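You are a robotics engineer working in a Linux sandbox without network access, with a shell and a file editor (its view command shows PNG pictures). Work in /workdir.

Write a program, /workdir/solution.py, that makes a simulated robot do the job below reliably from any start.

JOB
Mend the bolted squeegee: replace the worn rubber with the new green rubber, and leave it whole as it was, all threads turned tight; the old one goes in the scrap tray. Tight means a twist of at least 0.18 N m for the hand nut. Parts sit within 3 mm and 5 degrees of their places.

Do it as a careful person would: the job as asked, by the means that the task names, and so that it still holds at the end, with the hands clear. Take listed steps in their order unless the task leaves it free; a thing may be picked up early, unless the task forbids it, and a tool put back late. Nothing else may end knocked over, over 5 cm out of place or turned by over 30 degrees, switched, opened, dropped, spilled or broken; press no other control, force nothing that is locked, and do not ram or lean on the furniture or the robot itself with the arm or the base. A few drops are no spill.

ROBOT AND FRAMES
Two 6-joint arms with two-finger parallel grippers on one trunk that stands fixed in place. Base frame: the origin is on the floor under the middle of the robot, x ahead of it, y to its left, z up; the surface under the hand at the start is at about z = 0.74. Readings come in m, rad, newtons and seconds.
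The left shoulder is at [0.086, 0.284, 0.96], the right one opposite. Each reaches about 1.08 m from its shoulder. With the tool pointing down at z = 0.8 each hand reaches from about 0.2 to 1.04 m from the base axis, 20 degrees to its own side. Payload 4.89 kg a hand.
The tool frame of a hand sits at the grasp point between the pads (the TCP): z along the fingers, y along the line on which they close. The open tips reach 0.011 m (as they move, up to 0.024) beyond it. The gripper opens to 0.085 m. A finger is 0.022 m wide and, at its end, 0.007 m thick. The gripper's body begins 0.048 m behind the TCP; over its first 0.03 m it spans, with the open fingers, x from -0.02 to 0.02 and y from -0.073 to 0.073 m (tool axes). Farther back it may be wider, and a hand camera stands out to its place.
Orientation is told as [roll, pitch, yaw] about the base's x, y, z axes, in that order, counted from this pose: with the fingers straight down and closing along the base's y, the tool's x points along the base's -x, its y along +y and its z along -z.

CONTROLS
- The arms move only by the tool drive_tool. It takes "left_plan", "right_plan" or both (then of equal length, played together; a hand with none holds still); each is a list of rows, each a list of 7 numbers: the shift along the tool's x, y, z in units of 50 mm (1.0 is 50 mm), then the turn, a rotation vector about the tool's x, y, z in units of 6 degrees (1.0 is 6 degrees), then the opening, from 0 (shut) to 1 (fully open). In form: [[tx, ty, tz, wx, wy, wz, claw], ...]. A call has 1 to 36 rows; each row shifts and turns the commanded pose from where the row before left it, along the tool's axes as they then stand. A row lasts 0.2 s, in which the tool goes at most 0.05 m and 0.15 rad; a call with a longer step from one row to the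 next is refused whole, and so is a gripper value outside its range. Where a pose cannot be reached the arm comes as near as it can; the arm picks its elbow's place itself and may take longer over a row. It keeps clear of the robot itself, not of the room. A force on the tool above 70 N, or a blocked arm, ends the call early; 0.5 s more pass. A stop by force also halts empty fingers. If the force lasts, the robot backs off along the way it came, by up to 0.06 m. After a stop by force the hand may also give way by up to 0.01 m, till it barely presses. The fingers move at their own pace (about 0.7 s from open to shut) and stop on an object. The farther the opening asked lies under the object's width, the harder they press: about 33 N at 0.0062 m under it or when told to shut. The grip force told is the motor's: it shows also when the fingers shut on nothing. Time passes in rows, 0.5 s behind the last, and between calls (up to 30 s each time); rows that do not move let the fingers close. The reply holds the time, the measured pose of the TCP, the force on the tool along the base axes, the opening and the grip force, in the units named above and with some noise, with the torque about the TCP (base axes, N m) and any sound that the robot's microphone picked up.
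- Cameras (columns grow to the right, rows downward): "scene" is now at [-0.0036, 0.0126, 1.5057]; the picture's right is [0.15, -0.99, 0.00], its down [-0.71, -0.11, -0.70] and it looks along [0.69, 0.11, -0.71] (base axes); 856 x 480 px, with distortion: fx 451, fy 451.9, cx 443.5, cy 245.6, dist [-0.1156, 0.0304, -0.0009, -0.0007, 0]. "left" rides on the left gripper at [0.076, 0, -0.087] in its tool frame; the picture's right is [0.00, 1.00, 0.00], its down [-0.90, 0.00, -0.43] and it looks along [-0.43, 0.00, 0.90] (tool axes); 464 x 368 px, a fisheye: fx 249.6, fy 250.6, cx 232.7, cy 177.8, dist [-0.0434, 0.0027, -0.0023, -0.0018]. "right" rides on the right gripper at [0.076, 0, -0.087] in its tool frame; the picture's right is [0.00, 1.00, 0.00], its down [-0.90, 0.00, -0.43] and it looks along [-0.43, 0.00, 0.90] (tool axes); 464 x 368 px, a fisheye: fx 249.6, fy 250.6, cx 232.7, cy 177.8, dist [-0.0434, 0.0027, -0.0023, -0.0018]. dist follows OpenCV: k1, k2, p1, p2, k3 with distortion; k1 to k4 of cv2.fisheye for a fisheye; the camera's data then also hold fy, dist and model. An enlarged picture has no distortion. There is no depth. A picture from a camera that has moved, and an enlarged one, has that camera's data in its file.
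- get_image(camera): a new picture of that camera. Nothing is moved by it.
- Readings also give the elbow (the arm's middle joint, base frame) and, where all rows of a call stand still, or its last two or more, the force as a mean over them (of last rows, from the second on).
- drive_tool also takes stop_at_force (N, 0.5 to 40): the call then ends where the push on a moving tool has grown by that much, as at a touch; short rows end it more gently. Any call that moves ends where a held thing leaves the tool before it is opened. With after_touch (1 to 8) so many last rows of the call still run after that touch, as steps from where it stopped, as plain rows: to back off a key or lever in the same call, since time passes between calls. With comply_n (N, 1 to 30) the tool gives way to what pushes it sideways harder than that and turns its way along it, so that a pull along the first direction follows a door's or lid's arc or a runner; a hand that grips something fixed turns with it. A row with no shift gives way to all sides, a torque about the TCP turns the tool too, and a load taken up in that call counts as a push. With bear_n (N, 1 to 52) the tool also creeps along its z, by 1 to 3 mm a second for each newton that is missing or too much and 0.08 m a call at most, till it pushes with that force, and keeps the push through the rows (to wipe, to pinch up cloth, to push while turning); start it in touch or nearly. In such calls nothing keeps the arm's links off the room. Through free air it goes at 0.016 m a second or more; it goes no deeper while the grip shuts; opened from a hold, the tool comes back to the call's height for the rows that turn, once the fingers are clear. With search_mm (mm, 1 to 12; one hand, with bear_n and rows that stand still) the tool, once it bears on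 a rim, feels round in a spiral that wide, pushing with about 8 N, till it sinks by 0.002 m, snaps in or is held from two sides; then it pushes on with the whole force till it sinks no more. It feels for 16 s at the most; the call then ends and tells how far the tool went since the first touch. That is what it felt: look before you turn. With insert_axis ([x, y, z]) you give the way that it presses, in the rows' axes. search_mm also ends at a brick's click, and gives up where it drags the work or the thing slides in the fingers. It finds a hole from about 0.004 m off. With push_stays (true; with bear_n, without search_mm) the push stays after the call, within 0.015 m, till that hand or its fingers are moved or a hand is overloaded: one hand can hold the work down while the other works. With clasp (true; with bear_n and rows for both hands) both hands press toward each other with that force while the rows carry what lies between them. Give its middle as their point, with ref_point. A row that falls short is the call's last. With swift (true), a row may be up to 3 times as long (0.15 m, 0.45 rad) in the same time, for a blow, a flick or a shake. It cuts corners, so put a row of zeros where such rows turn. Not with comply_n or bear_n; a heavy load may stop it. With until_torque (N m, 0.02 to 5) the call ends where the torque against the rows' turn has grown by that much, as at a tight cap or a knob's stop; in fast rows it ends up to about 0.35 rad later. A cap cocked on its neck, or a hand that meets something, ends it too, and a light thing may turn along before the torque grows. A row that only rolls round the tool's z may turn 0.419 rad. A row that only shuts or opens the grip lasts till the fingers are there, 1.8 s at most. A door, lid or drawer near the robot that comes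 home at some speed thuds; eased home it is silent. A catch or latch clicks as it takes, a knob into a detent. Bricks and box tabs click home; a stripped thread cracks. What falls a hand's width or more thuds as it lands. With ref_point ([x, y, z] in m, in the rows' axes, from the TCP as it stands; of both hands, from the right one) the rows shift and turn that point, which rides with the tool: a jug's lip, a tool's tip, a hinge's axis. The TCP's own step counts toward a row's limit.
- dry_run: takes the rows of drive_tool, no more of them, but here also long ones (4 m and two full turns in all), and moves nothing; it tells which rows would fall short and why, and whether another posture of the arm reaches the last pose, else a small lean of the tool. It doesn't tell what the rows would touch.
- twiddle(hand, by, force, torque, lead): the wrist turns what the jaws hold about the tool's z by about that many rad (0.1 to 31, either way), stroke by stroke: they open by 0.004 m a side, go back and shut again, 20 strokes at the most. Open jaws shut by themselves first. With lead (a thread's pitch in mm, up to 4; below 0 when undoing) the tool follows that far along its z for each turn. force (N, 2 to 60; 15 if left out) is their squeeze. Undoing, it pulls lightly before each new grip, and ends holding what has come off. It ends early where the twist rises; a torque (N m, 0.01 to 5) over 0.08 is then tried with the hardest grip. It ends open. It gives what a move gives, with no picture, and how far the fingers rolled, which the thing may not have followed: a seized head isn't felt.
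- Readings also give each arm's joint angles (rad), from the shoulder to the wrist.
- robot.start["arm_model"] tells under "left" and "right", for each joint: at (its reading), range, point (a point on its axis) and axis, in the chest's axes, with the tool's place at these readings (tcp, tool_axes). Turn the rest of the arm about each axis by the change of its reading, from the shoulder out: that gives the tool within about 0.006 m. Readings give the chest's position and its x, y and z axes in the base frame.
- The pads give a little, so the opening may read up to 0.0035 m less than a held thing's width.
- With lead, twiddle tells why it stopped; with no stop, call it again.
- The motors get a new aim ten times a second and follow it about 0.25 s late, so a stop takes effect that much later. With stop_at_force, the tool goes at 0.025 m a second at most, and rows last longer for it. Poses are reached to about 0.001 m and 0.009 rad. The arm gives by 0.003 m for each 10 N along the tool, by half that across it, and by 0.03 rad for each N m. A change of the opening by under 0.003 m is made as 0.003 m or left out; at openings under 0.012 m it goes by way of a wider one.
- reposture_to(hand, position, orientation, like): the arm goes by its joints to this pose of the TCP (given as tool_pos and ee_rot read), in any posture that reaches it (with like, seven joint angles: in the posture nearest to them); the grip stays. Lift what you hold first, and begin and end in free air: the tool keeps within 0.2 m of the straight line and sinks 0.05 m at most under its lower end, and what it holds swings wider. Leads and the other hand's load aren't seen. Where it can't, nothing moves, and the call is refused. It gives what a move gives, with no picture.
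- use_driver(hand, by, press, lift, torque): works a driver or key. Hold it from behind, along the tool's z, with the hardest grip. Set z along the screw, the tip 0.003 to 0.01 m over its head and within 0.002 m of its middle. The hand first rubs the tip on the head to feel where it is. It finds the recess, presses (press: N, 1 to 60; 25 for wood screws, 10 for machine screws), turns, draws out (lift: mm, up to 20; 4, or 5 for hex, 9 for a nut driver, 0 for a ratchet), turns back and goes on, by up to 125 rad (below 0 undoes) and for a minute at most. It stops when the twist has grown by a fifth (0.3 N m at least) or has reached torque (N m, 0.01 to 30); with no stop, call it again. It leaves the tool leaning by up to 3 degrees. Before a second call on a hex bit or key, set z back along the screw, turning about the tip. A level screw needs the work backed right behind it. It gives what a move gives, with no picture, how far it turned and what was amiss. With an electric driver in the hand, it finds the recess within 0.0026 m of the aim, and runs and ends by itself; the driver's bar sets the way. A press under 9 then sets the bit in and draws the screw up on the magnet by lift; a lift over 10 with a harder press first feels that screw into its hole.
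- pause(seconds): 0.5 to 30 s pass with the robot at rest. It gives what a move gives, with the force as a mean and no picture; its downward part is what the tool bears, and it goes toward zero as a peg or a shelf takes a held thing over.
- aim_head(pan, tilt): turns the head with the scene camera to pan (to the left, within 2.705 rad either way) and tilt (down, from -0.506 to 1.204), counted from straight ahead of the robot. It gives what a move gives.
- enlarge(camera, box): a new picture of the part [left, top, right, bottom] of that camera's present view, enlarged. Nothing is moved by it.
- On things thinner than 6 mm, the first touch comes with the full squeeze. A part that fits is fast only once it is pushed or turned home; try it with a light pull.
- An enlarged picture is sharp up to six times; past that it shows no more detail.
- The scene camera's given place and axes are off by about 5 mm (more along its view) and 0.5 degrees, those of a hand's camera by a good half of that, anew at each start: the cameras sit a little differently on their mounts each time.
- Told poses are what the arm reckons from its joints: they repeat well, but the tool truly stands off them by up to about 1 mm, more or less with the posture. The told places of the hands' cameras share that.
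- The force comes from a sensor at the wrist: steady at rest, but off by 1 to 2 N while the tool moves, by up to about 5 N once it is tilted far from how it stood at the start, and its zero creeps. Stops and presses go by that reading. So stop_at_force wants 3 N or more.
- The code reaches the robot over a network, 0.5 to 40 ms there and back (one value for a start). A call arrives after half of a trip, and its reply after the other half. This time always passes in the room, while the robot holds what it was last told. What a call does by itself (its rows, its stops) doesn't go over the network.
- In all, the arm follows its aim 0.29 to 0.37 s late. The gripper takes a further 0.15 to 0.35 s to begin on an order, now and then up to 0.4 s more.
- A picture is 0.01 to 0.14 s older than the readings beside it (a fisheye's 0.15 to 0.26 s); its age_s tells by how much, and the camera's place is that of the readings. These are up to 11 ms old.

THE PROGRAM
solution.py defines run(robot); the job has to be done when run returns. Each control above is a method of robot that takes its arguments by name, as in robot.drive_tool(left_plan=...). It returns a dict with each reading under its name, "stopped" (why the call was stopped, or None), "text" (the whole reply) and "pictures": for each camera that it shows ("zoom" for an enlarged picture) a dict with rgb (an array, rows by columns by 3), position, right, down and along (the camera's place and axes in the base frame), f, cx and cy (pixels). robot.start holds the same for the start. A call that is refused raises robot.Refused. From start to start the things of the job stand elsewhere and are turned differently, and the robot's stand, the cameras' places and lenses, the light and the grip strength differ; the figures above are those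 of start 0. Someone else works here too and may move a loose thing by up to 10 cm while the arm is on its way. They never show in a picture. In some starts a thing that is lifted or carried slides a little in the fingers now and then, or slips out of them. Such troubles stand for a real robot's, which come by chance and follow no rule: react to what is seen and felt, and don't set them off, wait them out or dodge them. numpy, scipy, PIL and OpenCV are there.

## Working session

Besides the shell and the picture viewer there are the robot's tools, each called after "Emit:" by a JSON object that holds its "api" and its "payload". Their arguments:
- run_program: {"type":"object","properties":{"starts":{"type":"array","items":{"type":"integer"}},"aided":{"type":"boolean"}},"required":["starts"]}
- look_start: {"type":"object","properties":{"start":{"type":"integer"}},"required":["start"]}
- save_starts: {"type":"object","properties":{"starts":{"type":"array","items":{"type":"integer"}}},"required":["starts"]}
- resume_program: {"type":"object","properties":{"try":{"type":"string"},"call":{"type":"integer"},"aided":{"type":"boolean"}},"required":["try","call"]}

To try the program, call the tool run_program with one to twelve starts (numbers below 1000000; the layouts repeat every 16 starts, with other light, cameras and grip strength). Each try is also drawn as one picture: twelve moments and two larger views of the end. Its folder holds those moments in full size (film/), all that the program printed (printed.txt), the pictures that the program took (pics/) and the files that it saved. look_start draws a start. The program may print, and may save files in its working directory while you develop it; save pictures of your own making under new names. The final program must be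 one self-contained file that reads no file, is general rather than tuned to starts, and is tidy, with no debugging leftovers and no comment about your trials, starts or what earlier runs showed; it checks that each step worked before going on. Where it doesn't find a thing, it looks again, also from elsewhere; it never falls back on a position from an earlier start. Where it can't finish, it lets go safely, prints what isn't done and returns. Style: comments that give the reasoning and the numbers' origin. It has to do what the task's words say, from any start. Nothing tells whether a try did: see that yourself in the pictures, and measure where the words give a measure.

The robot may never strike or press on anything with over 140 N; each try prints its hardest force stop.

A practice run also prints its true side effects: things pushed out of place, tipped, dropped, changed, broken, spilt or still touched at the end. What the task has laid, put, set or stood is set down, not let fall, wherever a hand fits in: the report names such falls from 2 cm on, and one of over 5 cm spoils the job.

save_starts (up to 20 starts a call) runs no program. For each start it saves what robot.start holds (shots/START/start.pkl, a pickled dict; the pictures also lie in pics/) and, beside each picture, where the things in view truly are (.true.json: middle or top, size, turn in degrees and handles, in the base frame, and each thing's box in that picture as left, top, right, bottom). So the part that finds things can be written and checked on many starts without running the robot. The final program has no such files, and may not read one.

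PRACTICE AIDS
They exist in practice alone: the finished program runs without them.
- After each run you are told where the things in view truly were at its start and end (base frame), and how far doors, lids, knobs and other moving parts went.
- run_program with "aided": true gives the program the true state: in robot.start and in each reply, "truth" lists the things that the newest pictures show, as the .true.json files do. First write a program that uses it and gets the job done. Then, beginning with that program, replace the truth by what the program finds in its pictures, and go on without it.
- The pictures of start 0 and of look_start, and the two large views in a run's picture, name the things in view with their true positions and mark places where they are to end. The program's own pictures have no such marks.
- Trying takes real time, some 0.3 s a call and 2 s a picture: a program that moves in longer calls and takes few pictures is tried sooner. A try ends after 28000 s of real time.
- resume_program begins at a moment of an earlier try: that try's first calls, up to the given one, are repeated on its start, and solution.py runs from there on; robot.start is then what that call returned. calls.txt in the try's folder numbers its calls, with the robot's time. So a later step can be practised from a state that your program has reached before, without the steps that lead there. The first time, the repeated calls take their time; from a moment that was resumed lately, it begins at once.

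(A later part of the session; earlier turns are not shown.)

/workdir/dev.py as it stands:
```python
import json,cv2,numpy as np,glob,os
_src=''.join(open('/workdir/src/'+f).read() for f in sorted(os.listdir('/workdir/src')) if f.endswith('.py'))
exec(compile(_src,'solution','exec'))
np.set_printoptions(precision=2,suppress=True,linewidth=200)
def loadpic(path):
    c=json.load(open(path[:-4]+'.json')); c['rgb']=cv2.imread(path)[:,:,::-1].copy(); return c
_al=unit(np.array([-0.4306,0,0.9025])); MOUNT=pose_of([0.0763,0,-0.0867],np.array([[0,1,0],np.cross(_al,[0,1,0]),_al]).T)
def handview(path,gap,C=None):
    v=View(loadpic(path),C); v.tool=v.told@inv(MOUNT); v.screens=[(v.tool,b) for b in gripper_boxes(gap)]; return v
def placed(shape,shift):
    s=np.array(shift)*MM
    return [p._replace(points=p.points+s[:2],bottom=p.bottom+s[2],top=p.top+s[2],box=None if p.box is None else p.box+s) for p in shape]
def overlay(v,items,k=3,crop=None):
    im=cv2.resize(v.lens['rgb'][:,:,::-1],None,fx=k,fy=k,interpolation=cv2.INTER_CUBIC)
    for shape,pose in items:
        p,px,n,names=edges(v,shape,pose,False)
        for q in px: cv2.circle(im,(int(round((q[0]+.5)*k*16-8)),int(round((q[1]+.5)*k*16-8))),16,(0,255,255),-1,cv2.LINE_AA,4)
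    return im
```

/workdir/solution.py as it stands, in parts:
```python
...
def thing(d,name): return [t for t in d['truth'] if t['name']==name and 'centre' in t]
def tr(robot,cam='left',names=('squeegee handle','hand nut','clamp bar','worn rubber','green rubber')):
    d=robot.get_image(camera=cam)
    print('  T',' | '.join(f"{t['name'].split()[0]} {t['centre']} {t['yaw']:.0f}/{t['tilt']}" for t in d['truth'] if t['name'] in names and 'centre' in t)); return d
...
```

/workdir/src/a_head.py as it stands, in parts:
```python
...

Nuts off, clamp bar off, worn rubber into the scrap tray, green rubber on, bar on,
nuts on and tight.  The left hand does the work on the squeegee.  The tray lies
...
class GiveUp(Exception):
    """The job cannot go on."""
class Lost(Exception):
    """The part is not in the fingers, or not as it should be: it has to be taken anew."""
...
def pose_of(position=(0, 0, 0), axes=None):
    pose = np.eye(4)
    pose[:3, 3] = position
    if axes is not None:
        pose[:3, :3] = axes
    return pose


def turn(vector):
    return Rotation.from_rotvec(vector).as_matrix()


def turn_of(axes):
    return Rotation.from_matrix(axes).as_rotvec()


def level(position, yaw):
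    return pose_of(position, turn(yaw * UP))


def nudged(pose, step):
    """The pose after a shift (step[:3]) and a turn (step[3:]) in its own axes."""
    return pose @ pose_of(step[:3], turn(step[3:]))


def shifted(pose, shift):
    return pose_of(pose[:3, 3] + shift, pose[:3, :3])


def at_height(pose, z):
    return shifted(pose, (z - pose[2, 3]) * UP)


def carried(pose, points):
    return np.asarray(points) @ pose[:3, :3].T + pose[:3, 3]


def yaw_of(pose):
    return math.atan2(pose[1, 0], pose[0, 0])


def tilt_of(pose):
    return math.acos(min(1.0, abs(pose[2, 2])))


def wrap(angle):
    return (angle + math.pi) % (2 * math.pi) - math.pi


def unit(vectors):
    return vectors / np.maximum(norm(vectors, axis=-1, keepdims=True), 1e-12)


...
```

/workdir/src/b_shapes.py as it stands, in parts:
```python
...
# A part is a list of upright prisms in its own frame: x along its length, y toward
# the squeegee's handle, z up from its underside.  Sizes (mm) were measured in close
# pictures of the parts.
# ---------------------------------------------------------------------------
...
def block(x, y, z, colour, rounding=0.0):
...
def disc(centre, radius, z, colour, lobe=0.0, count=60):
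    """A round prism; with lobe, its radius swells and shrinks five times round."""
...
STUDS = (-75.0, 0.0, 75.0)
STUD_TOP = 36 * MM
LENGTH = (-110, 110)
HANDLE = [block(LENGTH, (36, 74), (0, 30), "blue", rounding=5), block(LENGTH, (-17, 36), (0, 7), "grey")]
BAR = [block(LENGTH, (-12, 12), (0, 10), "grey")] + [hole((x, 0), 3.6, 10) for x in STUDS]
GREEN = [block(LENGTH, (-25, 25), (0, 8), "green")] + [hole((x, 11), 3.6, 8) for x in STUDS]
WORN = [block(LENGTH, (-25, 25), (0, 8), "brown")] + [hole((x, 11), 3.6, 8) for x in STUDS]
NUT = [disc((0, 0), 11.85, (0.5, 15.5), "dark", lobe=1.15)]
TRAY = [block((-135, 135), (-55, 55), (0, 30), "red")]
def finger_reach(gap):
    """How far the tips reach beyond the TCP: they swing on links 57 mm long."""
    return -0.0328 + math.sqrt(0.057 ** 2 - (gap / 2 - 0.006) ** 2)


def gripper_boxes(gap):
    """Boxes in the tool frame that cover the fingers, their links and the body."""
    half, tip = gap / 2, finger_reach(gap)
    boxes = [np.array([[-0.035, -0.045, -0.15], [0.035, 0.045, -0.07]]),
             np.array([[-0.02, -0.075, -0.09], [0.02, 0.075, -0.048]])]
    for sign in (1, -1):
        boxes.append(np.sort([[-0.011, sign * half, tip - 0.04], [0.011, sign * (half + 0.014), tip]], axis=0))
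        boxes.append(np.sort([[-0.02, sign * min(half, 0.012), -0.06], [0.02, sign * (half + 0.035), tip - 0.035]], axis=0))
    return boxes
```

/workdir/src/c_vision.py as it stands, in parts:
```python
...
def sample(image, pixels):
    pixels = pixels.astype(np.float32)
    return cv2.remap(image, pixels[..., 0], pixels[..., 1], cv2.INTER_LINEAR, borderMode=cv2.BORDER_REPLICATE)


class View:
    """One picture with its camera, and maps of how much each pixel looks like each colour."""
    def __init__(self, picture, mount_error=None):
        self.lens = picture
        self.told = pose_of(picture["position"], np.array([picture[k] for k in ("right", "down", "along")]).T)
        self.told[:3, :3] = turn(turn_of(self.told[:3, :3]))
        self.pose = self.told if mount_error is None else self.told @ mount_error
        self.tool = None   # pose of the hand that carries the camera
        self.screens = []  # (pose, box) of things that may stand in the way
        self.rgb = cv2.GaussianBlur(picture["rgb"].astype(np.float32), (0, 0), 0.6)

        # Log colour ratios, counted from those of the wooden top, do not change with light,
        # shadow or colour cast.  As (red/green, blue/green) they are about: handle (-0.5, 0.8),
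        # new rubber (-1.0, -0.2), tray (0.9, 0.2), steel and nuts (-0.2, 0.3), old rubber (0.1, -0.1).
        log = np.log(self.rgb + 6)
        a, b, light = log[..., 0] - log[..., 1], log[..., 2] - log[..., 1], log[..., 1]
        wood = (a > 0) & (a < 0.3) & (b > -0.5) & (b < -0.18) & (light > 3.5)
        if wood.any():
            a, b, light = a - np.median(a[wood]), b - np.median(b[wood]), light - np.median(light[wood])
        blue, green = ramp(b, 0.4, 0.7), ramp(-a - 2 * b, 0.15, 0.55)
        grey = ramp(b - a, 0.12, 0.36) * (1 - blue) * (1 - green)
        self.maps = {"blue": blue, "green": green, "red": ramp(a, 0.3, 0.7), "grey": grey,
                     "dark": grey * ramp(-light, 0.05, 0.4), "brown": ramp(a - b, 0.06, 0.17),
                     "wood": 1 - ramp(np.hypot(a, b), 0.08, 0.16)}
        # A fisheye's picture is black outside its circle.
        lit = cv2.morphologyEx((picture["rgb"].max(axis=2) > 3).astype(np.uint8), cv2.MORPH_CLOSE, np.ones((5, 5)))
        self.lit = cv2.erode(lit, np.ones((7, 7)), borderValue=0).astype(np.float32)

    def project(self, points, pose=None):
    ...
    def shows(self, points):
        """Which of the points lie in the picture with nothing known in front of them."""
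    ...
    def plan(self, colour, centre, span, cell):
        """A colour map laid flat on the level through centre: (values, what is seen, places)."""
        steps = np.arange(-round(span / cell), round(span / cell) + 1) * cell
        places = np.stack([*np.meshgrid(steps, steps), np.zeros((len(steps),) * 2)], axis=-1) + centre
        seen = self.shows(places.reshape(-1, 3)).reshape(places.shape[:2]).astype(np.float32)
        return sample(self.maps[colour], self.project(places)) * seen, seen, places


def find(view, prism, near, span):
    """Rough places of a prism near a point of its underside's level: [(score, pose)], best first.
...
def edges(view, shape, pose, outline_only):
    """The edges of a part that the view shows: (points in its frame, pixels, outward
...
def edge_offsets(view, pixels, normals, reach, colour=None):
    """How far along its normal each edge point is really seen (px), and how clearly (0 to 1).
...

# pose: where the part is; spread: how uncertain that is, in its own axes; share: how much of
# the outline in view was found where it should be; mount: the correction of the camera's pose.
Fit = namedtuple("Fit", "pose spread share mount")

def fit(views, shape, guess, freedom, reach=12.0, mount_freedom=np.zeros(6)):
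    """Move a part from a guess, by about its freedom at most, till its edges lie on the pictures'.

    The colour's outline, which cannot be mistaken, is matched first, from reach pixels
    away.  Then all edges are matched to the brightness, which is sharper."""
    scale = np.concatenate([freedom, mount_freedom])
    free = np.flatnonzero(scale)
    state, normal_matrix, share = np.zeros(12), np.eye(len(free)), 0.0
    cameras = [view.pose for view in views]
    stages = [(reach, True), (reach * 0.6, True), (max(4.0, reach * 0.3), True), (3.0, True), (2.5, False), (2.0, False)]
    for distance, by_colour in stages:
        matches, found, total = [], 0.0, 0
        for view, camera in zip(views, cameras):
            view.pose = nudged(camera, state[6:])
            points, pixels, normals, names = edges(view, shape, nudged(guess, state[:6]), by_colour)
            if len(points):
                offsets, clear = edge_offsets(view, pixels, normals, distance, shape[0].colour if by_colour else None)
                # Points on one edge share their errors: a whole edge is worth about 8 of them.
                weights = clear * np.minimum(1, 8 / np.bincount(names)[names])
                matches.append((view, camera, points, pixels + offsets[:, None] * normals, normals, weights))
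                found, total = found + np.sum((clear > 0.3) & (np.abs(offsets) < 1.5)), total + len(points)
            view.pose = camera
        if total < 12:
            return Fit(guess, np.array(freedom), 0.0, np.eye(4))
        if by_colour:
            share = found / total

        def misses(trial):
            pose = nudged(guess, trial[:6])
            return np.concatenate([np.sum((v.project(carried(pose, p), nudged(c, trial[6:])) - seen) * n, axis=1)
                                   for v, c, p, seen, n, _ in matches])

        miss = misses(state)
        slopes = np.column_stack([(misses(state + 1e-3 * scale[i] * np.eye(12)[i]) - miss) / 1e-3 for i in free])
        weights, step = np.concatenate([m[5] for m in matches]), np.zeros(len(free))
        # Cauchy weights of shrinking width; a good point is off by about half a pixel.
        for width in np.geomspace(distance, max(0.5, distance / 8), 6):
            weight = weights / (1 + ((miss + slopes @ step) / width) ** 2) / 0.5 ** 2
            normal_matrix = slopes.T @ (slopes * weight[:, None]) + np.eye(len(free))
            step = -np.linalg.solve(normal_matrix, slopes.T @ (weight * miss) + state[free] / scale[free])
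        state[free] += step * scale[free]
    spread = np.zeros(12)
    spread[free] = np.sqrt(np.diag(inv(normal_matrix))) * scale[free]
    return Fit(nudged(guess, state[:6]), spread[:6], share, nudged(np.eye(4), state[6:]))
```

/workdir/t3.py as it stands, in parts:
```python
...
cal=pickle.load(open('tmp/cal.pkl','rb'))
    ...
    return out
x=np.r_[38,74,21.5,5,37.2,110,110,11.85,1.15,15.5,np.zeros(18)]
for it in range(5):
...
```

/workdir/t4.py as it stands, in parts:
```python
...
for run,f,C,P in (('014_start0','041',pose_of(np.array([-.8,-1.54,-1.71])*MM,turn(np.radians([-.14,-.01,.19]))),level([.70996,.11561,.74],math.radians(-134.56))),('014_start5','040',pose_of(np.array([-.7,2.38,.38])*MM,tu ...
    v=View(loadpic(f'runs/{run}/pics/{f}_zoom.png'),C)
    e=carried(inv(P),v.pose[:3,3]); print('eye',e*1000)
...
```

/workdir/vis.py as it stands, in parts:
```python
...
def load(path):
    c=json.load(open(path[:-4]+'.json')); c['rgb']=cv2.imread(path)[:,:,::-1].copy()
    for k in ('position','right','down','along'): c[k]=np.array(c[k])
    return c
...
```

```bash
cd /workdir; sed -i 's/x=np.r_\[38,74,21.5,5,37.2,110,110,11.85,1.15,15.5,np.zeros(18)\]/x=np.r_[38.3,73.6,21.3,3.2,37.2,109.6,109.5,12.75,1.0,15.5,np.zeros(18)]/' t3.py; cat >> t3.py <<'E'
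out={}
for j,r in enumerate(cal):
    y=x[10+9*j:19+9*j]; out[r]=(nudged(cal[r][1],np.array([y[0]*MM,y[1]*MM,0,0,0,y[2]*.01])),nudged(cal[r][2],np.r_[y[3:6]*MM,y[6:9]*.008]))
pickle.dump(out,open('tmp/cal2.pkl','wb'))
E
python t3.py | cut -c1-230
sed -i "s/^    v=View(loadpic/    import pickle; P,C=pickle.load(open('tmp\/cal2.pkl','rb'))[run]\n    v=View(loadpic/" t4.py; python t4.py
```

```text
0 [ 38.36  73.66  21.34   3.16  37.34 109.65 109.52  12.53   0.91  15.56] 0.5924511394560196 0.35042148306965826
1 [ 38.6   73.64  20.87   2.13  37.38 109.59 109.6   12.5    0.75  15.69] 0.4874546664606045 0.17394953382511932
2 [ 38.68  73.58  20.85   1.87  37.43 109.55 109.62  12.51   0.59  15.75] 0.4759286013582793 0.18043540376755926
3 [ 38.72  73.61  20.67   1.7   37.43 109.51 109.61  12.54   0.48  15.63] 0.48010703450260117 0.18536376722881365
4 [ 38.65  73.7   20.9    2.21  37.45 109.59 109.57  12.47   0.26  15.71] 0.46531569469427275 0.18278928771615027
[0.12 0.13 0.35 0.57 0.08 0.14 0.07 0.03 0.04 0.1 ]
014_start0 [709.79 115.73 740.  ] -134.27562447566933 [-1.01 -1.21 -1.83] [-0.04  0.08 -0.13]
0 0 0.3:-0.0 1.0:+0.1 1.1:-0.0 1.3:-0.1 2.0:-0.3 2.1:+0.1 2.2:+0.2 2.3:-0.2 2.6:+0.3 4.0:-0.9 4.1:-0.6 4.2:-0.5 4.3:+0.5 5.0:-0.6 5.1:+0.0 5.2:-0.3 5.3:-0.6 6.0:+0.2 6.1:+0.1 6.2:-0.3 6.3:-1.3
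0 1 0.3:+0.7 1.3:+0.4 2.0:+0.0 2.1:+0.1 2.2:-0.3 2.3:+0.1 2.6:-0.1 4.0:-1.0 4.2:+0.1 4.3:+0.1 5.0:-0.5 5.1:+0.2 5.2:+0.4 5.3:-0.3 6.0:-0.3 6.1:+0.1 6.2:-0.5 6.3:-0.6
0 2 0.0:+0.4 0.2:+0.2 0.3:-0.2 1.0:+0.3 1.1:-0.2 1.3:+0.0 2.0:-0.4 2.1:-0.3 2.2:-0.2 2.3:+0.1 4.0:+0.4 4.1:+0.3 4.2:+0.1 4.3:+0.5 5.0:-0.2 5.1:-0.2 5.2:-0.3 5.3:-1.0 6.0:-0.1 6.1:+0.1 6.2:-0.1 6.3:-1.7
0 3 0.0:+0.3 0.2:+0.3 0.3:-0.2 1.0:+0.2 1.3:-0.2 2.0:-0.4 2.1:-0.5 2.2:+0.1 2.3:-0.1 4.0:+0.9 4.1:+0.1 4.2:-0.0 4.3:+0.9 5.0:+0.2 5.1:-0.1 5.2:-0.3 5.3:-1.2 6.0:+0.0 6.1:-0.0 6.2:+0.7 6.3:-2.0
0 4 0.1:-0.3 0.2:+0.2 0.3:+0.0 1.0:+0.4 1.1:-0.1 1.3:+0.1 2.0:+0.0 2.1:+0.1 2.2:-0.1 2.3:+0.1 4.0:-1.1 4.1:-0.6 4.2:-0.0 4.3:-0.1 5.0:-0.6 5.1:-0.8 5.2:+0.0 5.3:+0.1 6.0:+0.1 6.1:+0.0 6.2:+0.1 6.3:+0.4
0 5 0.1:-0.3 0.2:+0.0 0.3:-0.0 1.1:-0.3 1.3:-0.0 2.0:-0.6 2.1:+0.2 2.2:-0.0 2.3:-0.1 4.0:-2.1 4.1:-0.2 4.2:+0.1 4.3:+0.2 5.0:-1.1 5.1:-0.7 5.2:-0.2 5.3:+0.3 6.0:+0.4 6.1:+0.2 6.2:-0.1 6.3:+0.5
0 6 0.0:+0.2 0.1:+0.1 0.2:-0.2 0.3:+0.2 1.0:-0.2 1.1:+0.1 2.0:-0.2 2.1:+0.1 2.2:-0.0 2.3:+0.2 2.7:+0.3 4.0:-0.0 4.1:-0.8 4.2:-0.1 4.3:-0.0 5.0:+0.3 5.1:+0.0 5.2:-0.2 5.3:+0.1 6.0:+0.1 6.1:-0.0 6.2:+0.2 6.3:-0.3
0 7 0.0:-0.3 0.1:-0.1 0.2:-0.3 0.3:+0.8 1.0:+0.2 1.1:-0.3 2.0:-0.0 2.1:-0.2 2.2:-0.3 2.3:+0.3 2.7:+0.2 4.0:-0.6 4.1:-0.5 4.2:+0.1 4.3:+0.0 5.0:+0.1 5.1:-0.2 5.2:-0.2 5.3:+0.1 6.0:+0.3 6.1:-0.2 6.2:-0.4 6.3:-0.8
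014_start5 [676.92 222.31 740.  ] -136.46286824491528 [0.02 2.54 0.36] [-0.28 -0.28  0.21]
5 0 0.3:-0.2 1.0:+0.2 1.1:+0.0 1.3:-0.2 2.0:+0.1 2.1:+0.1 2.2:-0.1 2.3:-0.0 2.6:+0.1 4.0:-0.5 4.1:-0.2 4.2:-0.2 4.3:+0.2 5.0:-0.8 5.1:-0.2 5.2:+0.0 5.3:+0.1 6.0:+0.1 6.1:-0.2 6.2:-0.5 6.3:-1.0
5 1 0.3:+0.2 1.3:+0.1 2.0:-0.0 2.1:-0.2 2.2:-0.1 2.3:-0.0 2.6:+0.0 4.0:-0.7 4.2:-0.1 4.3:+0.1 5.0:-0.4 5.1:-0.4 5.2:-0.2 5.3:+0.1 6.0:-0.1 6.1:-0.2 6.2:-0.4 6.3:-0.7
5 2 0.0:-0.1 0.2:+0.4 0.3:-0.2 1.0:-0.1 1.1:+0.3 1.3:-0.1 2.0:+0.0 2.1:+0.0 2.2:+0.2 2.3:-0.1 4.0:+0.4 4.1:+0.3 4.2:+0.1 4.3:+0.4 5.0:-0.1 5.1:-0.2 5.2:-0.9 5.3:-0.8 6.0:+0.3 6.1:-0.0 6.2:-0.0 6.3:-1.8
5 3 0.0:-0.2 0.2:-0.2 0.3:-0.1 1.0:+0.3 1.3:+0.1 2.0:-0.1 2.2:-0.3 2.3:+0.2 4.0:+0.6 4.1:+0.5 4.2:+0.5 4.3:+0.8 5.0:-0.1 5.1:+0.1 5.2:-0.7 5.3:-0.7 6.0:+0.1 6.2:+1.1 6.3:+0.1
5 4 0.1:+0.1 0.2:+0.3 0.3:-0.2 1.0:-0.7 1.1:-0.1 1.3:+0.1 2.1:+0.2 2.2:-0.1 2.3:-0.1 4.0:-1.3 4.1:-1.2 4.2:-0.2 4.3:-0.5 5.0:-0.6 5.1:-0.6 5.2:-0.0 5.3:-0.1 6.0:+0.2 6.1:+0.3 6.2:+0.1 6.3:+0.1
5 5 0.1:-0.3 0.2:-0.1 0.3:-0.1 1.1:-0.1 1.3:+0.1 2.1:-0.1 2.2:-0.1 2.3:+0.1 4.0:-1.9 4.1:-0.6 4.2:+0.1 5.0:-1.2 5.1:-1.1 5.2:+0.0 5.3:+0.3 6.0:+0.0 6.1:+0.2 6.2:+0.2 6.3:+0.5
5 6 0.0:+0.3 0.1:-0.1 0.2:-0.3 0.3:+0.1 1.0:+0.1 1.1:-0.1 2.0:+0.1 2.1:+0.0 2.2:-0.2 2.3:+0.4 2.7:+0.8 4.0:-0.6 4.1:-1.0 4.2:+0.2 4.3:-0.2 5.0:-0.1 5.1:-0.2 5.2:-0.1 5.3:+0.1 6.0:+0.1 6.1:-0.4 6.2:-0.7 6.3:-0.2
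5 7 0.0:+0.1 0.1:+0.5 0.2:-0.1 0.3:+0.1 1.0:-0.2 1.1:+0.4 2.0:-0.3 2.1:+0.6 2.2:+0.1 2.3:+0.0 2.7:+0.1 4.0:-0.4 4.1:-0.6 4.2:-0.2 4.3:-0.3 5.0:+0.4 5.1:-0.0 5.2:-0.3 5.3:+0.0 6.0:+0.5 6.1:-0.1 6.2:+0.1
eye [ 78.27   0.06 147.72]
[12.86 -0.19 -0.43  0.02 -1.    0.02  0.02 -0.01 -0.  ] 0.06855418053451157
stud [ 1.98 -0.21 -0.42]
eye [ 73.92   1.63 147.26]
[12.83  0.04 -0.38  0.01 -1.02 -0.01 -0.    0.01  0.01] 0.06457463651810702
stud [ 2.01  0.03 -0.39]
```

```bash
cd /workdir; python - <<'E'
import re
s=open('src/b_shapes.py').read()
s=s.replace('HANDLE = [block(LENGTH, (36, 74), (0, 30), "blue", rounding=5), block(LENGTH, (-17, 36), (0, 7), "grey")]','HANDLE = [block((-109.6, 109.6), (38.4, 73.6), (0, 21.2), "blue", rounding=3),\n          block((-109.6, 109.6), (-17, 37.4), (0, 7), "grey")]')
s=s.replace('disc((0, 0), 11.85, (0.5, 15.5), "dark", lobe=1.15)','disc((0, 0), 12.7, (0.5, 15.5), "dark", lobe=1.0)')
open('src/b_shapes.py','w').write(s)
E
cat > t5.py <<'E'
from dev import *
import pickle
cal=pickle.load(open('tmp/cal2.pkl','rb'))
ims=[]
for f,gap in (('runs/014_start0/pics/026_left.png',.085),('runs/008_start0/pics/135_left.png',.048),('runs/007_start0/pics/093_left.png',.024)):
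    v=handview(f,gap,cal['014_start0'][1])
    yy,xx=np.mgrid[0:368,0:464]; L=v.lens
    n=cv2.fisheye.undistortPoints(np.stack([xx,yy],-1).reshape(-1,1,2).astype(float),np.array([[L['f'],0,L['cx']],[0,L['fy'],L['cy']],[0,0,1]]),np.array(L['dist']))[:,0]
    P=carried(v.pose,unit(np.c_[n,np.ones(len(n))])*0.4)
    m=v.shows(P).reshape(368,464).astype(np.uint8)
    im=L['rgb'][:,:,::-1].copy(); cs,_=cv2.findContours(m,cv2.RETR_LIST,cv2.CHAIN_APPROX_NONE); cv2.drawContours(im,cs,-1,(0,255,255),1); ims.append(im)
cv2.imwrite('tmp/m.png',np.hstack(ims))
E
python t5.py
```

```text
(no output)
```

View /workdir/tmp/m.png

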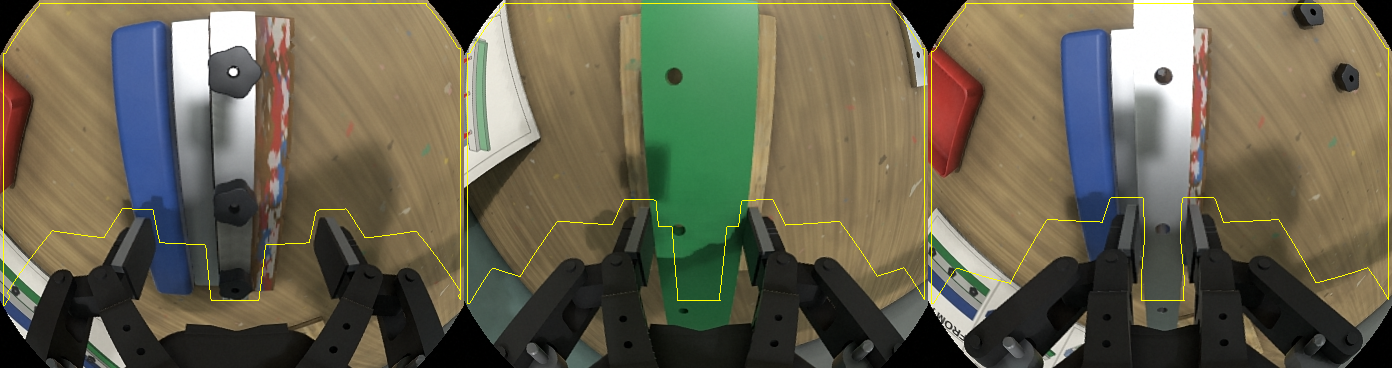

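```bash
cd /workdir; python - <<'E'
s=open('src/b_shapes.py').read()
i=s.index('    boxes = [np.array([[-0.035'); j=s.index('    return boxes')
s=s[:i]+'''    boxes = [np.array([[-0.02, -0.075, -0.12], [0.02, 0.075, -0.054]])]
    for side in ([1, 1, 1], [1, -1, 1]):
        for corners in ([[-0.011, half, tip - 0.04], [0.011, half + 0.01, tip]],
                        [[-0.012, half, -0.06], [0.012, half + 0.035, tip - 0.037]],
                        [[-0.019, 0.4 * half + 0.005, -0.06], [0.019, half + 0.01, tip - 0.052]]):
            boxes.append(np.sort(np.multiply(corners, side), axis=0))
'''+s[j:]
open('src/b_shapes.py','w').write(s)
E
python t5.py
cat > t6.py <<'E'
from dev import *
import pickle
cal=pickle.load(open('tmp/cal2.pkl','rb'))
def box_at(shape,P,shift): return (P@pose_of(np.array(shift)*MM),shape[0].box)
for run,(P,C0) in cal.items():
  fs=sorted(glob.glob(f'runs/{run}/pics/0[0-3][0-9]_left.png'))[1:]
  print(run,'ref',P[:3,3]*1000,math.degrees(yaw_of(P)),C0[:3,3]*1000,np.degrees(turn_of(C0[:3,:3])))
  for withbar in (0,1):
   for sel in (slice(0,8),slice(0,8,2),slice(1,8,2)):
    def views(C,sel):
        vs=[handview(f,0.085,C) for f in fs[sel]]
        for v in vs: v.screens+=[box_at(WORN,P,(0,-11,7))]*(not withbar)+[box_at(NUT,P,(x,0,25)) for x in STUDS]+[box_at(BAR,P,(0,0,15))]*(not withbar)
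        return vs
    sh=HANDLE+(placed(BAR[:1],(0,0,15))+[q._replace(points=q.points[:0],normals=q.normals[:0],sides=q.sides[:0]) for q in placed(WORN[:1],(0,-11,7))] if withbar else [])
    F=fit(views(None,sel),sh,shifted(P,[.003,.002,0]),np.array([.01,.01,0,0,0,.1]),20,np.array([.004]*3+[.008]*3))
    per=[]
    for v in views(F.mount,slice(0,8)):
        G=fit([v],HANDLE,shifted(P,[.001,.001,0]),np.array([.005,.005,0,0,0,.05]),10); D=inv(F.pose)@G.pose; per.append([D[0,3]*1000,D[1,3]*1000,yaw_of(D)*75])
    per=np.array(per)
    print(withbar,sel.start,sel.step,F.pose[:2,3]*1000,round(math.degrees(yaw_of(F.pose)),2),round(F.share,2),F.mount[:3,3]*1000,np.degrees(turn_of(F.mount[:3,:3])),'rms',np.sqrt((per**2).mean(0)))
    if sel.step is None: print(per.T)
E
python t6.py
```

```text
014_start0 ref [709.79 115.73 740.  ] -134.27562447566933 [-1.01 -1.21 -1.83] [-0.04  0.08 -0.13]
0 0 None [709.93 115.73] -134.45 0.75 [-0.38 -0.54 -1.61] [ 0.16 -0.09 -0.02] rms [0.34 0.22 0.11]
[[ 0.83  0.39 -0.15  0.09 -0.01 -0.18  0.17  0.08]
 [-0.27  0.41 -0.07 -0.11 -0.02 -0.09  0.2   0.26]
 [ 0.23  0.22 -0.02  0.02 -0.02  0.02 -0.04 -0.02]]
0 0 2 [709.89 115.75] -134.42 0.76 [-0.4  -0.6  -1.57] [ 0.12 -0.08 -0.04] rms [0.35 0.22 0.11]
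0 1 2 [709.97 115.72] -134.43 0.74 [-0.42 -0.19 -1.64] [ 0.29 -0.07 -0.04] rms [0.34 0.24 0.13]
1 0 None [709.83 115.67] -134.5 0.75 [-0.66 -0.75 -1.76] [ 0.09 -0.03  0.12] rms [0.5  0.63 0.57]
[[ 0.49  0.41 -0.31 -0.1  -0.19 -1.2   0.15 -0.02]
 [-0.1   0.44 -0.01 -0.1   0.08  1.68  0.25  0.36]
 [ 0.1  -0.01 -0.06  0.   -0.14 -1.6  -0.12 -0.08]]
1 0 2 [709.78 115.62] -134.41 0.76 [-0.96 -0.63 -1.82] [0.1  0.05 0.05] rms [0.54 0.67 0.57]
1 1 2 [709.86 115.69] -134.4 0.74 [-0.78 -0.4  -1.73] [0.23 0.02 0.03] rms [0.45 0.63 0.55]
014_start5 ref [676.92 222.31 740.  ] -136.46286824491528 [0.02 2.54 0.36] [-0.28 -0.28  0.21]
0 0 None [676.96 222.22] -136.25 0.75 [-0.21  2.56  0.47] [-0.27 -0.19 -0.02] rms [0.19 0.24 0.33]
[[ 0.09  0.22 -0.28  0.04 -0.04 -0.13 -0.21  0.31]
 [-0.25  0.08  0.56  0.08 -0.07  0.    0.21  0.09]
 [ 0.12  0.14 -0.9   0.03 -0.15  0.01 -0.04 -0.02]]
0 0 2 [676.91 222.25] -136.22 0.76 [-0.17  3.    0.4 ] [-0.19 -0.18 -0.07] rms [0.18 0.16 0.1 ]
0 1 2 [676.95 222.19] -136.18 0.73 [0.1  2.6  0.53] [-0.23 -0.31 -0.1 ] rms [0.27 0.21 0.13]
1 0 None [676.93 222.24] -136.3 0.75 [-0.17  2.59  0.43] [-0.27 -0.22  0.03] rms [0.46 0.64 0.7 ]
[[ 0.07  0.26 -0.61  0.12  0.01 -1.03 -0.3   0.3 ]
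 [-0.18  0.12  1.19  0.11 -0.03  1.33  0.22  0.08]
 [ 0.07  0.15 -1.51  0.06 -0.09 -1.25 -0.06  0.02]]
1 0 2 [676.91 222.27] -136.23 0.76 [-0.23  3.08  0.44] [-0.16 -0.18 -0.05] rms [0.49 0.61 0.52]
1 1 2 [676.94 222.21] -136.24 0.73 [0.02 2.74 0.44] [-0.2  -0.3  -0.04] rms [0.59 0.75 0.78]
```

View /workdir/tmp/m.png

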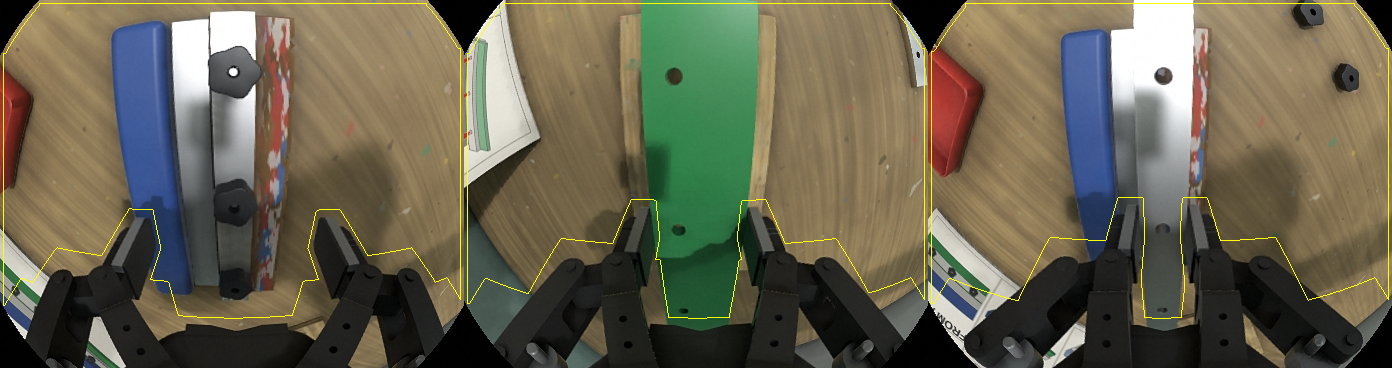

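```bash
cd /workdir/src; python - <<'E'
s=open('b_shapes.py').read()
s=s.replace('''          block((-109.6, 109.6), (-17, 37.4), (0, 7), "grey")]''','''          block((-109.6, 109.6), (-17, 37.4), (0, 7), "grey")]
HANDLE[1].box[1, 1] = 42 * MM  # the plate hides the foot of the blue grip''')
open('b_shapes.py','w').write(s)
s=open('c_vision.py').read()
s=s.replace('''        matches, found, total = [], 0.0, 0
''','''        matches, found, total = [], np.zeros(2), np.zeros(2)
''')
s=s.replace('''                found, total = found + np.sum((clear > 0.3) & (np.abs(offsets) < 1.5)), total + len(points)
''','''                kinds = names // 2 % 2  # 0 for the ends, 1 for the long sides
                found += np.bincount(kinds, (clear > 0.3) & (np.abs(offsets) < 1.5), 2)
                total += np.bincount(kinds, minlength=2)
''')
s=s.replace('''        if total < 12:
            return Fit(guess, np.array(freedom), 0.0, np.eye(4))
        if by_colour:
            share = found / total
''','''        if total.sum() < 12:
            return Fit(guess, 0.0, False, np.eye(4))
        if by_colour:
            share, whole = min((found / np.maximum(total, 1))[total >= 6]), total.min() >= 6
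''')
s=s.replace('''    state, normal_matrix, share = np.zeros(12), np.eye(len(free)), 0.0
''','''    state, share, whole = np.zeros(12), 0.0, False
''')
s=s.replace('''    spread = np.zeros(12)
    spread[free] = np.sqrt(np.diag(inv(normal_matrix))) * scale[free]
    return Fit(nudged(guess, state[:6]), spread[:6], share, nudged(np.eye(4), state[6:]))
''','''    return Fit(nudged(guess, state[:6]), share, whole, nudged(np.eye(4), state[6:]))


def likeliest(views, shape, poses):
    """The pose at which the most of a part's edges lie on edges of the pictures."""
    def score(pose):
        marks = []
        for view in views:
            _, pixels, normals, _ = edges(view, shape, pose, False)
            if len(pixels):
                offsets, clear = edge_offsets(view, pixels, normals, 2.0)
                marks.extend(clear * np.exp(-offsets ** 2) - 0.3)
        return sum(marks)
    return max(poses, key=score)
''')
s=s.replace('''# pose: where the part is; spread: how uncertain that is, in its own axes; share: how much of
# the outline in view was found where it should be; mount: the correction of the camera's pose.
Fit = namedtuple("Fit", "pose spread share mount")''','''# share: how much of the outline in view was found where it should be; whole: both an end
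# and a long side were in view; mount: the correction of the camera's pose.
Fit = namedtuple("Fit", "pose share whole mount")''')
open('c_vision.py','w').write(s)
E
cat > d_hand.py <<'E'
# ---------------------------------------------------------------------------
# Moving
# ---------------------------------------------------------------------------

DOWN = np.diag([-1.0, 1.0, -1.0])  # the tool's axes at zero roll, pitch and yaw
OPEN = 0.085
WRIST_RANGE = 2.9                  # the last joint stops at 3.05 rad either way


def corners(box):
    return np.array([[x, y, z] for x in box[:, 0] for y in box[:, 1] for z in box[:, 2]])


def apart(first, second, box):
    """How far a box's corners lie apart in two poses, at most."""
    return norm(carried(first, corners(box)) - carried(second, corners(box)), axis=1).max()


class Hand:
    """One arm.  It keeps the commanded pose itself, since rows count from there."""

    def __init__(self, robot, side):
        self.robot, self.side, self.sign = robot, side, 1 if side == "left" else -1
        self.read(robot.start)
        self.aim, self.opening = self.pose, min(self.gap, OPEN)
        self.mount = inv(self.pose) @ View(robot.start["pictures"][side]).told
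        self.mount_error = None
        self.load = None   # the part in the fingers
        self.grasp = None  # its pose in the tool frame

    def read(self, reply):
        side = self.side
        self.pose = pose_of(reply[side + "_tool_pos"], Rotation.from_euler("xyz", reply[side + "_ee_rot"]).as_matrix() @ DOWN)
        self.gap = reply[side + "_finger_gap"]
        self.force = np.array(reply.get(side + "_mean force", reply[side + "_force"]))
        self.reply = reply

    # The arm model gives: first axis at (0.06, +-0.42), shoulder at z 0.96, upper arm and
    # forearm 0.817 together, wrist offsets 0.127 sideways and 0.1 outward, 0.242 on to the TCP.

    def arm_plane(self, pose):
        """The heading of the arm's plane, and how far its two long links have to stretch."""
        wrist = carried(pose, [0, 0, -0.242]) - [0.06, 0.42 * self.sign, 0.96]
        heading = math.atan2(wrist[1], wrist[0]) + self.sign * math.asin(0.127 / max(norm(wrist[:2]), 0.127))
        outward = np.array([math.cos(heading), math.sin(heading), 0])
        wrist -= 0.1 * unit(np.cross(pose[:3, 2], np.cross(UP, outward)))
        return heading, math.hypot(wrist @ outward, wrist[2])

    def wrist(self, pose):
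        """The angle of the last joint at a pose, counted like a yaw."""
        return wrap(yaw_of(pose) + math.pi - self.arm_plane(pose)[0])

    def with_wrist(self, pose, angle):
        return nudged(pose, [0, 0, 0, 0, 0, self.wrist(pose) - angle])

    def reaches(self, pose):
        return self.arm_plane(pose)[1] < 0.809  # the elbow keeps a little bend

    def leaned(self, pose, headroom=0.01, axis=None):
        """The pose, leaned outward about the TCP just enough to be reached, and so much higher too."""
        heading = self.arm_plane(pose)[0]
        sideways = np.array([math.sin(heading), -math.cos(heading), 0])
        axis = sideways if axis is None else axis * np.sign(axis @ sideways)
        for lean in np.arange(0, 0.7, 0.01):
            tried = pose_of(pose[:3, 3], turn(lean * axis) @ pose[:3, :3])
            if self.reaches(shifted(tried, headroom * UP)):
                return tried
        raise GiveUp(f"the {self.side} hand cannot reach {np.round(pose[:3, 3], 2)}")

    def drive(self, steps, **stops):
        """Run (pose, opening) steps, one a row.  Tells whether they were stopped early."""
        stopped = False
        for first in range(0, len(steps), 36):
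            rows = []
            for pose, self.opening in steps[first:first + 36]:
                step = inv(self.aim) @ pose
                rows.append([*map(float, step[:3, 3] / 0.05), *map(float, turn_of(step[:3, :3]) / math.radians(6)),
                             float(self.opening / OPEN)])
                self.aim = pose
            reply = self.robot.drive_tool(**{self.side + "_plan": rows}, **stops)
            self.read(reply)
            stopped = bool(reply["stopped"])
            if stopped:
                self.aim = self.pose
                break
        # The pads give by up to 3.5 mm; any less between them, and the part is gone.
        if self.load and self.gap < self.load.size[1] - 6 * MM:
            raise Lost(f"the {self.load.name} slipped out of the fingers")
        return stopped

    def line(self, start, end, pace, opening=None):
        """Steps along a straight line, pace metres a row, turning the way the wrist has room for."""
        opening = self.opening if opening is None else opening
        spin = self.wrist(end) - self.wrist(start) + wrap(self.arm_plane(end)[0] - self.arm_plane(start)[0])
        rest = turn_of((turn(spin * UP) @ start[:3, :3]).T @ end[:3, :3])
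        shift = end[:3, 3] - start[:3, 3]
        count = math.ceil(max(norm(shift) / pace, (abs(spin) + norm(rest)) / 0.13, 1))
        return [(pose_of(start[:3, 3] + t * shift, turn(t * spin * UP) @ start[:3, :3] @ turn(t * rest)), opening)
                for t in np.arange(1, count + 1) / count]

    def move(self, target, pace, opening=None, rest=0, **stops):
        """Go straight to a pose; rows of rest let the arm settle, and average the force."""
        steps = self.line(self.aim, target, pace, opening)
        return self.drive(steps + steps[-1:] * rest, **stops)

    def roll(self, angle, pace, opening, lead=0.0, start=None):
        """Steps that turn the tool clockwise about its axis and sink it by lead each turn."""
        count = math.ceil(max(abs(angle) / pace, 1))
        start = self.aim if start is None else start
        return [(nudged(start, [0, 0, lead * a / (2 * math.pi), 0, 0, a]), opening)
                for a in angle * np.arange(1, count + 1) / count]

    def grip(self, opening):
        self.drive([(self.aim, opening)])

    def overhang(self, pose):
        """How far the fingers, or what they hold, hang below the TCP at a pose."""
        lowest = min(carried(pose, corners(box))[:, 2].min() for box in gripper_boxes(0.04))
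        if self.load:
            lowest = min(lowest, carried(pose @ self.grasp, corners(self.load.box))[:, 2].min())
        return pose[2, 3] - lowest

    def travel(self, target, clear, opening=None):
        """Up till everything is over the level clear, across, and straight down to the target.

        The arm lands within a millimetre of its aim, but alike each time that it comes the
        same way: so even the smallest correction goes up and comes down again."""
        pace = 0.02 if self.load else 0.04
        height = max(clear + max(self.overhang(self.aim), self.overhang(target)), target[2, 3] + 6 * MM)
        stopped = False
        if self.aim[2, 3] < height - 8 * MM:
            stopped = self.move(self.leaned(at_height(self.aim, height), 0), pace / 2)
        above = self.leaned(at_height(target, height), 0)
        stopped = stopped or self.move(above, pace, opening)
        stopped = stopped or self.move(target, max(3 * MM, (height - target[2, 3]) / 4), rest=2)
        if stopped:
            raise GiveUp(f"the {self.side} arm was stopped on its way: {self.reply['stopped']}")
        if norm(self.pose[:3, 3] - target[:3, 3]) > 2.5 * MM:
            self.aim = self.pose
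            self.move(target, 0.01, rest=2)

    def look(self):
        """A picture from the hand's camera, with the tool's pose as the picture tells it."""
        reply = self.robot.get_image(camera=self.side)
        self.read(reply)
        view = View(reply["pictures"][self.side], self.mount_error)
        view.tool = view.told @ inv(self.mount)
        view.screens = view.gripper = [(view.tool, box) for box in gripper_boxes(self.gap)]
        return view


E
cat > e_job.py <<'E'
# ---------------------------------------------------------------------------
# The job
# ---------------------------------------------------------------------------

PITCH = 1 * MM       # of the M6 studs
NUT_OPENING = 0.036  # 5 mm of room on either side of a nut

# How far a fit may move a part: along its x, y, z, and about them.
LYING = np.array([0.01, 0.01, 0, 0, 0, 0.1])
LOOSE = np.array([0.02, 0.02, 0.02, 0.25, 0.25, 0.2])
HELD_STRIP = np.array([0.005, 0.001, 0.004, 0.01, 0.08, 0.02])
HELD_NUT = np.array([0.003, 0.003, 0.0003, 0, 0, 0.1])
MOUNT = np.array([0.004] * 3 + [0.008] * 3)


class Part:
    def __init__(self, name, shape, seat=(0, 0, 0)):
        self.name, self.shape, self.box = name, shape, shape[0].box
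        self.size = self.box[1] - self.box[0]
        self.seat = pose_of(np.multiply(seat, MM))  # its place on the squeegee
        self.pose = None
        self.is_nut = shape is NUT


class Job:
    def __init__(self, robot):
        self.robot = robot
        self.left, self.right = Hand(robot, "left"), Hand(robot, "right")
        self.table = 0.74  # as the task gives it, until it is felt
        self.squeegee, self.tray = Part("squeegee", HANDLE), Part("scrap tray", TRAY)
        self.worn, self.green = Part("worn rubber", WORN, (0, -11, 7)), Part("green rubber", GREEN, (0, -11, 7))
        self.bar = Part("clamp bar", BAR, (0, 0, 15))
        self.nuts = [Part(f"hand nut {n + 1}", NUT, (x, 0, 25)) for n, x in enumerate(STUDS)]
        self.parts = [self.squeegee, self.tray, self.worn, self.green, self.bar, *self.nuts]
        self.stack = [self.worn, self.bar, *self.nuts]  # what sits on the studs
        self.bare = self.places = None                  # map of the bare table

    @property
    def clear(self):
        """A level 5 mm over the highest thing that is passed: a nut on its stud."""
        return self.table + 46 * MM

    def note(self, part, pose):
        part.pose = pose
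        if part is self.squeegee:
            for rider in self.stack:
                rider.pose = pose @ rider.seat

    # -- finding things -----------------------------------------------------

    def park(self, hand):
        """Out to the side, where the hand hides nothing from the head camera."""
        hand.travel(pose_of([0.52, 0.52 * hand.sign, self.table + 0.25], DOWN), self.clear)

    def candidates(self, view, part, near, span):
        """Rough poses of a part in a view, best first."""
        view.screens = view.gripper
        poses = [pose for _, pose in find(view, part.shape[0], near, span)]
        if part.is_nut:
            others = [nut.pose[:2, 3] for nut in self.nuts if nut is not part]
            poses = [pose for pose in poses if min(norm(others - pose[:2, 3], axis=1)) > 0.015]
        if part is self.squeegee:
            # The blue grip looks the same from both sides; the plate lies where the wood is covered.
            plate = np.array([[x, y, 7] for x in range(-100, 101, 10) for y in (-10, 0, 10, 20)]) * MM
            about_grip = level(2 * part.box.mean(axis=0) * [1, 1, 0], math.pi)
            poses = [min((pose, pose @ about_grip),
                         key=lambda p: sample(view.maps["wood"], view.project(carried(p, plate))[None]).mean())
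                     for pose in poses]
        elif part.pose is not None:
            poses = [min((pose, pose @ level([0, 0, 0], math.pi)), key=lambda p: -p[:3, 0] @ part.pose[:3, 0]) for pose in poses]
        return poses

    def survey(self, parts):
        """Find parts with the head camera, turning the head for those that it does not see."""
        pan, tilt = self.robot.start["head pan, tilt"]
        missing, middle = list(parts), np.array([0.75, 0.1, self.table])
        for aside in (0, 0.35, -0.35):
            if aside or self.bare is not None:
                self.robot.aim_head(pan=pan + aside, tilt=tilt)
            view = View(self.robot.get_image(camera="scene")["pictures"]["scene"])
            if self.bare is None:
                wood, _, self.places = view.plan("wood", middle, 0.6, 0.01)
                self.bare = cv2.medianBlur((wood > 0.5).astype(np.uint8), 3)
            for part in list(missing):
                poses = self.candidates(view, part, middle, 0.65)
                if poses:
                    self.note(part, poses[0])
                    missing.remove(part)
            if not missing:
                return
        raise GiveUp("cannot find the " + " or the ".join(part.name for part in missing))

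    def measure(self, views, part, guess, freedom, reach=14.0, mount_freedom=np.zeros(6)):
        """Fit a part to views, leaving out what the other parts hide."""
        known = part.pose
        if part is self.squeegee:
            self.note(part, guess)
        for view in views:
            view.screens = view.gripper + [(other.pose, other.box) for other in self.parts
                                           if other is not part and other is not self.tray and other.pose is not None]
        self.note(part, known)
        found = fit(views, part.shape, guess, freedom, reach, mount_freedom)
        if part.is_nut:  # its lobes repeat every 72 degrees
            guess = likeliest(views, part.shape, [found.pose @ level([0, 0, 0], a) for a in np.radians(range(-36, 36, 8))])
            found = fit(views, part.shape, guess, freedom, 5.0)
        DEBUG(self, views, part, found)
        return found

    def recognise(self, views, part, freedom, reach=14.0):
        """Measure a part where it is thought to be, or else wherever the last view shows it."""
        def guesses():
            yield part.pose
            yield from self.candidates(views[-1], part, part.pose[:3, 3], 0.16)[:3]
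        for guess in guesses():
            found = self.measure(views, part, guess, freedom, reach)
            if found.share > 0.6 and found.whole:
                self.note(part, found.pose)
                return True
        return False

    def search(self, hand, part, attempt):
        """A part is not where it was: look from higher up, from the other side, and with the head."""
        print(f"Looking for the {part.name}.")
        if attempt >= 2:
            if not hand.load:
                self.park(hand)
            return self.survey([part])
        above = pose_of([*part.pose[:2, 3], self.table + (0.1 if hand.load else 0.18)], DOWN)
        hand.travel(hand.leaned(hand.with_wrist(above, -1.2 * attempt)), self.clear)
        poses = self.candidates(hand.look(), part, np.array([*part.pose[:2, 3], self.table]), 0.25)
        if poses:
            self.note(part, poses[0])

    def sight(self, hand, part, vantage, opening=None):
        """Measure a part that lies level, from the tool pose vantage(), until it is where it was thought."""
        misses = 0
        for _ in range(8):
            before = part.pose
            hand.travel(vantage(), self.clear, opening)
            view = hand.look()
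            if hand.load:
                hand.load.pose = view.tool @ hand.grasp
            if not self.recognise([view], part, LYING):
                self.search(hand, part, misses)
                misses += 1
            elif norm(before[:3, 3] - part.pose[:3, 3]) < 0.01 and (part.is_nut or apart(before, part.pose, part.box) < 0.015):
                return view
        raise GiveUp(f"cannot make out the {part.name}")

    def over(self, hand, pose, height, spin=0.0, then=None):
        """The tool pose at a height over a part, closing across it: of the two ways round, the
        one that leaves the wrist more room, there and where the part is to go then."""
        grips = [pose_of([0, 0, height], turn((spin + half) * UP) @ DOWN) for half in (0, math.pi)]
        places = [pose] if then is None else [pose, then]
        return pose @ min(grips, key=lambda grip: max(abs(hand.wrist(place @ grip)) for place in places)
                          + 0.2 * abs(hand.wrist(pose @ grip) - hand.wrist(hand.aim)))

    def inspect(self, hand, part, then=None):
        """Measure a loose strip's whole pose, however it lies, from across it and from along it."""
        for attempt in range(6):
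            flat = level(part.pose[:3, 3], yaw_of(part.pose))
            views = []
            for height, spin in ((0.1, math.pi / 2), (0.075, 0)):
                hand.travel(hand.leaned(self.over(hand, flat, height, spin, None if spin else then)), self.clear, OPEN)
                views.append(hand.look())
            if not self.recognise(views, part, LOOSE, 30.0):
                self.search(hand, part, attempt)
                continue
            pose = likeliest(views, part.shape, [part.pose, part.pose @ level([0, 0, 0], math.pi)])
            if part is self.green:  # its holes tell which way round it lies
                part.pose = pose
            if tilt_of(part.pose) < 0.04:
                part.pose = level(part.pose[:3, 3], yaw_of(part.pose))
            if apart(flat, level([*part.pose[:2, 3], flat[2, 3]], yaw_of(part.pose)), part.box) < 0.04:
                return
        raise GiveUp(f"cannot make out the {part.name}")

    def feel_table(self):
        """Touch the bare table with shut fingers: all heights count from there."""
        hand = self.left
        spot = self.free_spot(self.nuts[0], self.squeegee.pose[:3, 3], [hand])
        hand.travel(pose_of(spot[:3, 3] + 0.055 * UP, DOWN), self.clear, 0.0)
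        if not hand.move(at_height(hand.aim, self.table - 0.005), 1.7 * MM, stop_at_force=3):
            raise GiveUp("cannot feel the table")
        self.table = hand.pose[2, 3] - finger_reach(0)
        print("table", self.table, hand.force)
        for part in (self.squeegee, self.tray):
            self.note(part, at_height(part.pose, self.table))

    def calibrate(self, hand, part):
        """Learn how the camera really sits on the hand (it is told to about 3 mm only).

        Seen with the wrist turned four ways, a part that lies still agrees with itself
        only for the right mounting."""
        for attempt in range(3):
            self.sight(hand, part, lambda: hand.leaned(self.over(hand, part.pose, 0.12)), OPEN)
            middle, views, mounts = carried(part.pose, part.box.mean(axis=0) * [0, 0.5, 0]), [], []
            first = (hand.wrist(hand.aim) + 0.9 * math.pi) % (math.pi / 2) - 0.9 * math.pi
            for quarter in range(4):
                for height, aside in ((0.105, 0.02), (0.075, -0.02))[::1 if quarter % 2 else -1]:
                    tool = hand.with_wrist(pose_of(middle + height * UP, DOWN), min(first + quarter * math.pi / 2, WRIST_RANGE))
                    hand.move(hand.leaned(nudged(tool, [0, aside, 0, 0, 0, 0])), 0.03, rest=3)
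                    views.append(hand.look())
                    mounts.append(inv(hand.pose) @ views[-1].told)
            found = self.measure(views, part, part.pose, LYING, 20.0, MOUNT)
            if found.share > 0.7:
                hand.mount_error = found.mount if hand.mount_error is None else hand.mount_error @ found.mount
                hand.mount = pose_of(np.mean(mounts, axis=0)[:3, 3], Rotation.from_matrix(np.array(mounts)[:, :3, :3]).mean().as_matrix())
                print("mount", hand.mount[:3, 3] * 1000, hand.mount_error[:3, 3] * 1000, np.degrees(turn_of(hand.mount_error[:3, :3])))
                return self.note(part, found.pose)
        raise GiveUp(f"the {hand.side} camera's pictures do not agree")

    def free_spot(self, part, near, hands):
        """The bare place nearest to a point where a part can lie, lengthwise along y, with room for the fingers."""
        free = self.bare.copy()
        for other in self.parts:
            if other is not part and other.pose is not None:
                grow = [0.03, 0.055, 0] if other is self.green and other not in self.stack else [0.012, 0.012, 0]
                for prism in other.shape:
                    if prism.box is not None:
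                        outline = carried(other.pose, corners(prism.box + np.outer([-1, 1], grow)))
                        cells = np.round((outline - self.places[0, 0])[:, :2] / 0.01).astype(np.int32)
                        cv2.fillConvexPoly(free, cv2.convexHull(cells), 0)
        room = [int((part.size[0] + 0.06) / 0.02) * 2 + 1, int((part.size[1] + 0.08) / 0.02) * 2 + 1]
        spots = self.places[cv2.erode(free, np.ones(room), borderValue=0) > 0]
        for spot in spots[np.argsort(norm(spots - near, axis=1))]:
            if spot[0] < self.squeegee.pose[0, 3] + 0.03 and all(hand.reaches(pose_of(spot + [0.03, 0, 0.15], DOWN)) for hand in hands):
                return level([*spot[:2], self.table], -math.pi / 2)
        raise GiveUp(f"no room on the table for the {part.name}")

    # -- taking and setting down ----------------------------------------------

    def tcp_height(self, part):
        """The TCP's height over a part's underside when the tips hold it just clear of what it lies on."""
        return finger_reach(part.size[1]) + (3.5 if part.is_nut else 1.5) * MM

    def over_stud(self, nut, height):
        """The tool over a stud, with the camera toward the nearer end of the squeegee."""
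        hand, place = self.left, self.squeegee.pose @ nut.seat
        if nut.seat[0, 3] == 0:
            return self.over(hand, place, height)
        tool = place @ pose_of([0, 0, height], turn(math.pi * (nut.seat[0, 3] > 0) * UP) @ DOWN)
        return hand.with_wrist(tool, np.clip(hand.wrist(tool), -WRIST_RANGE, WRIST_RANGE))

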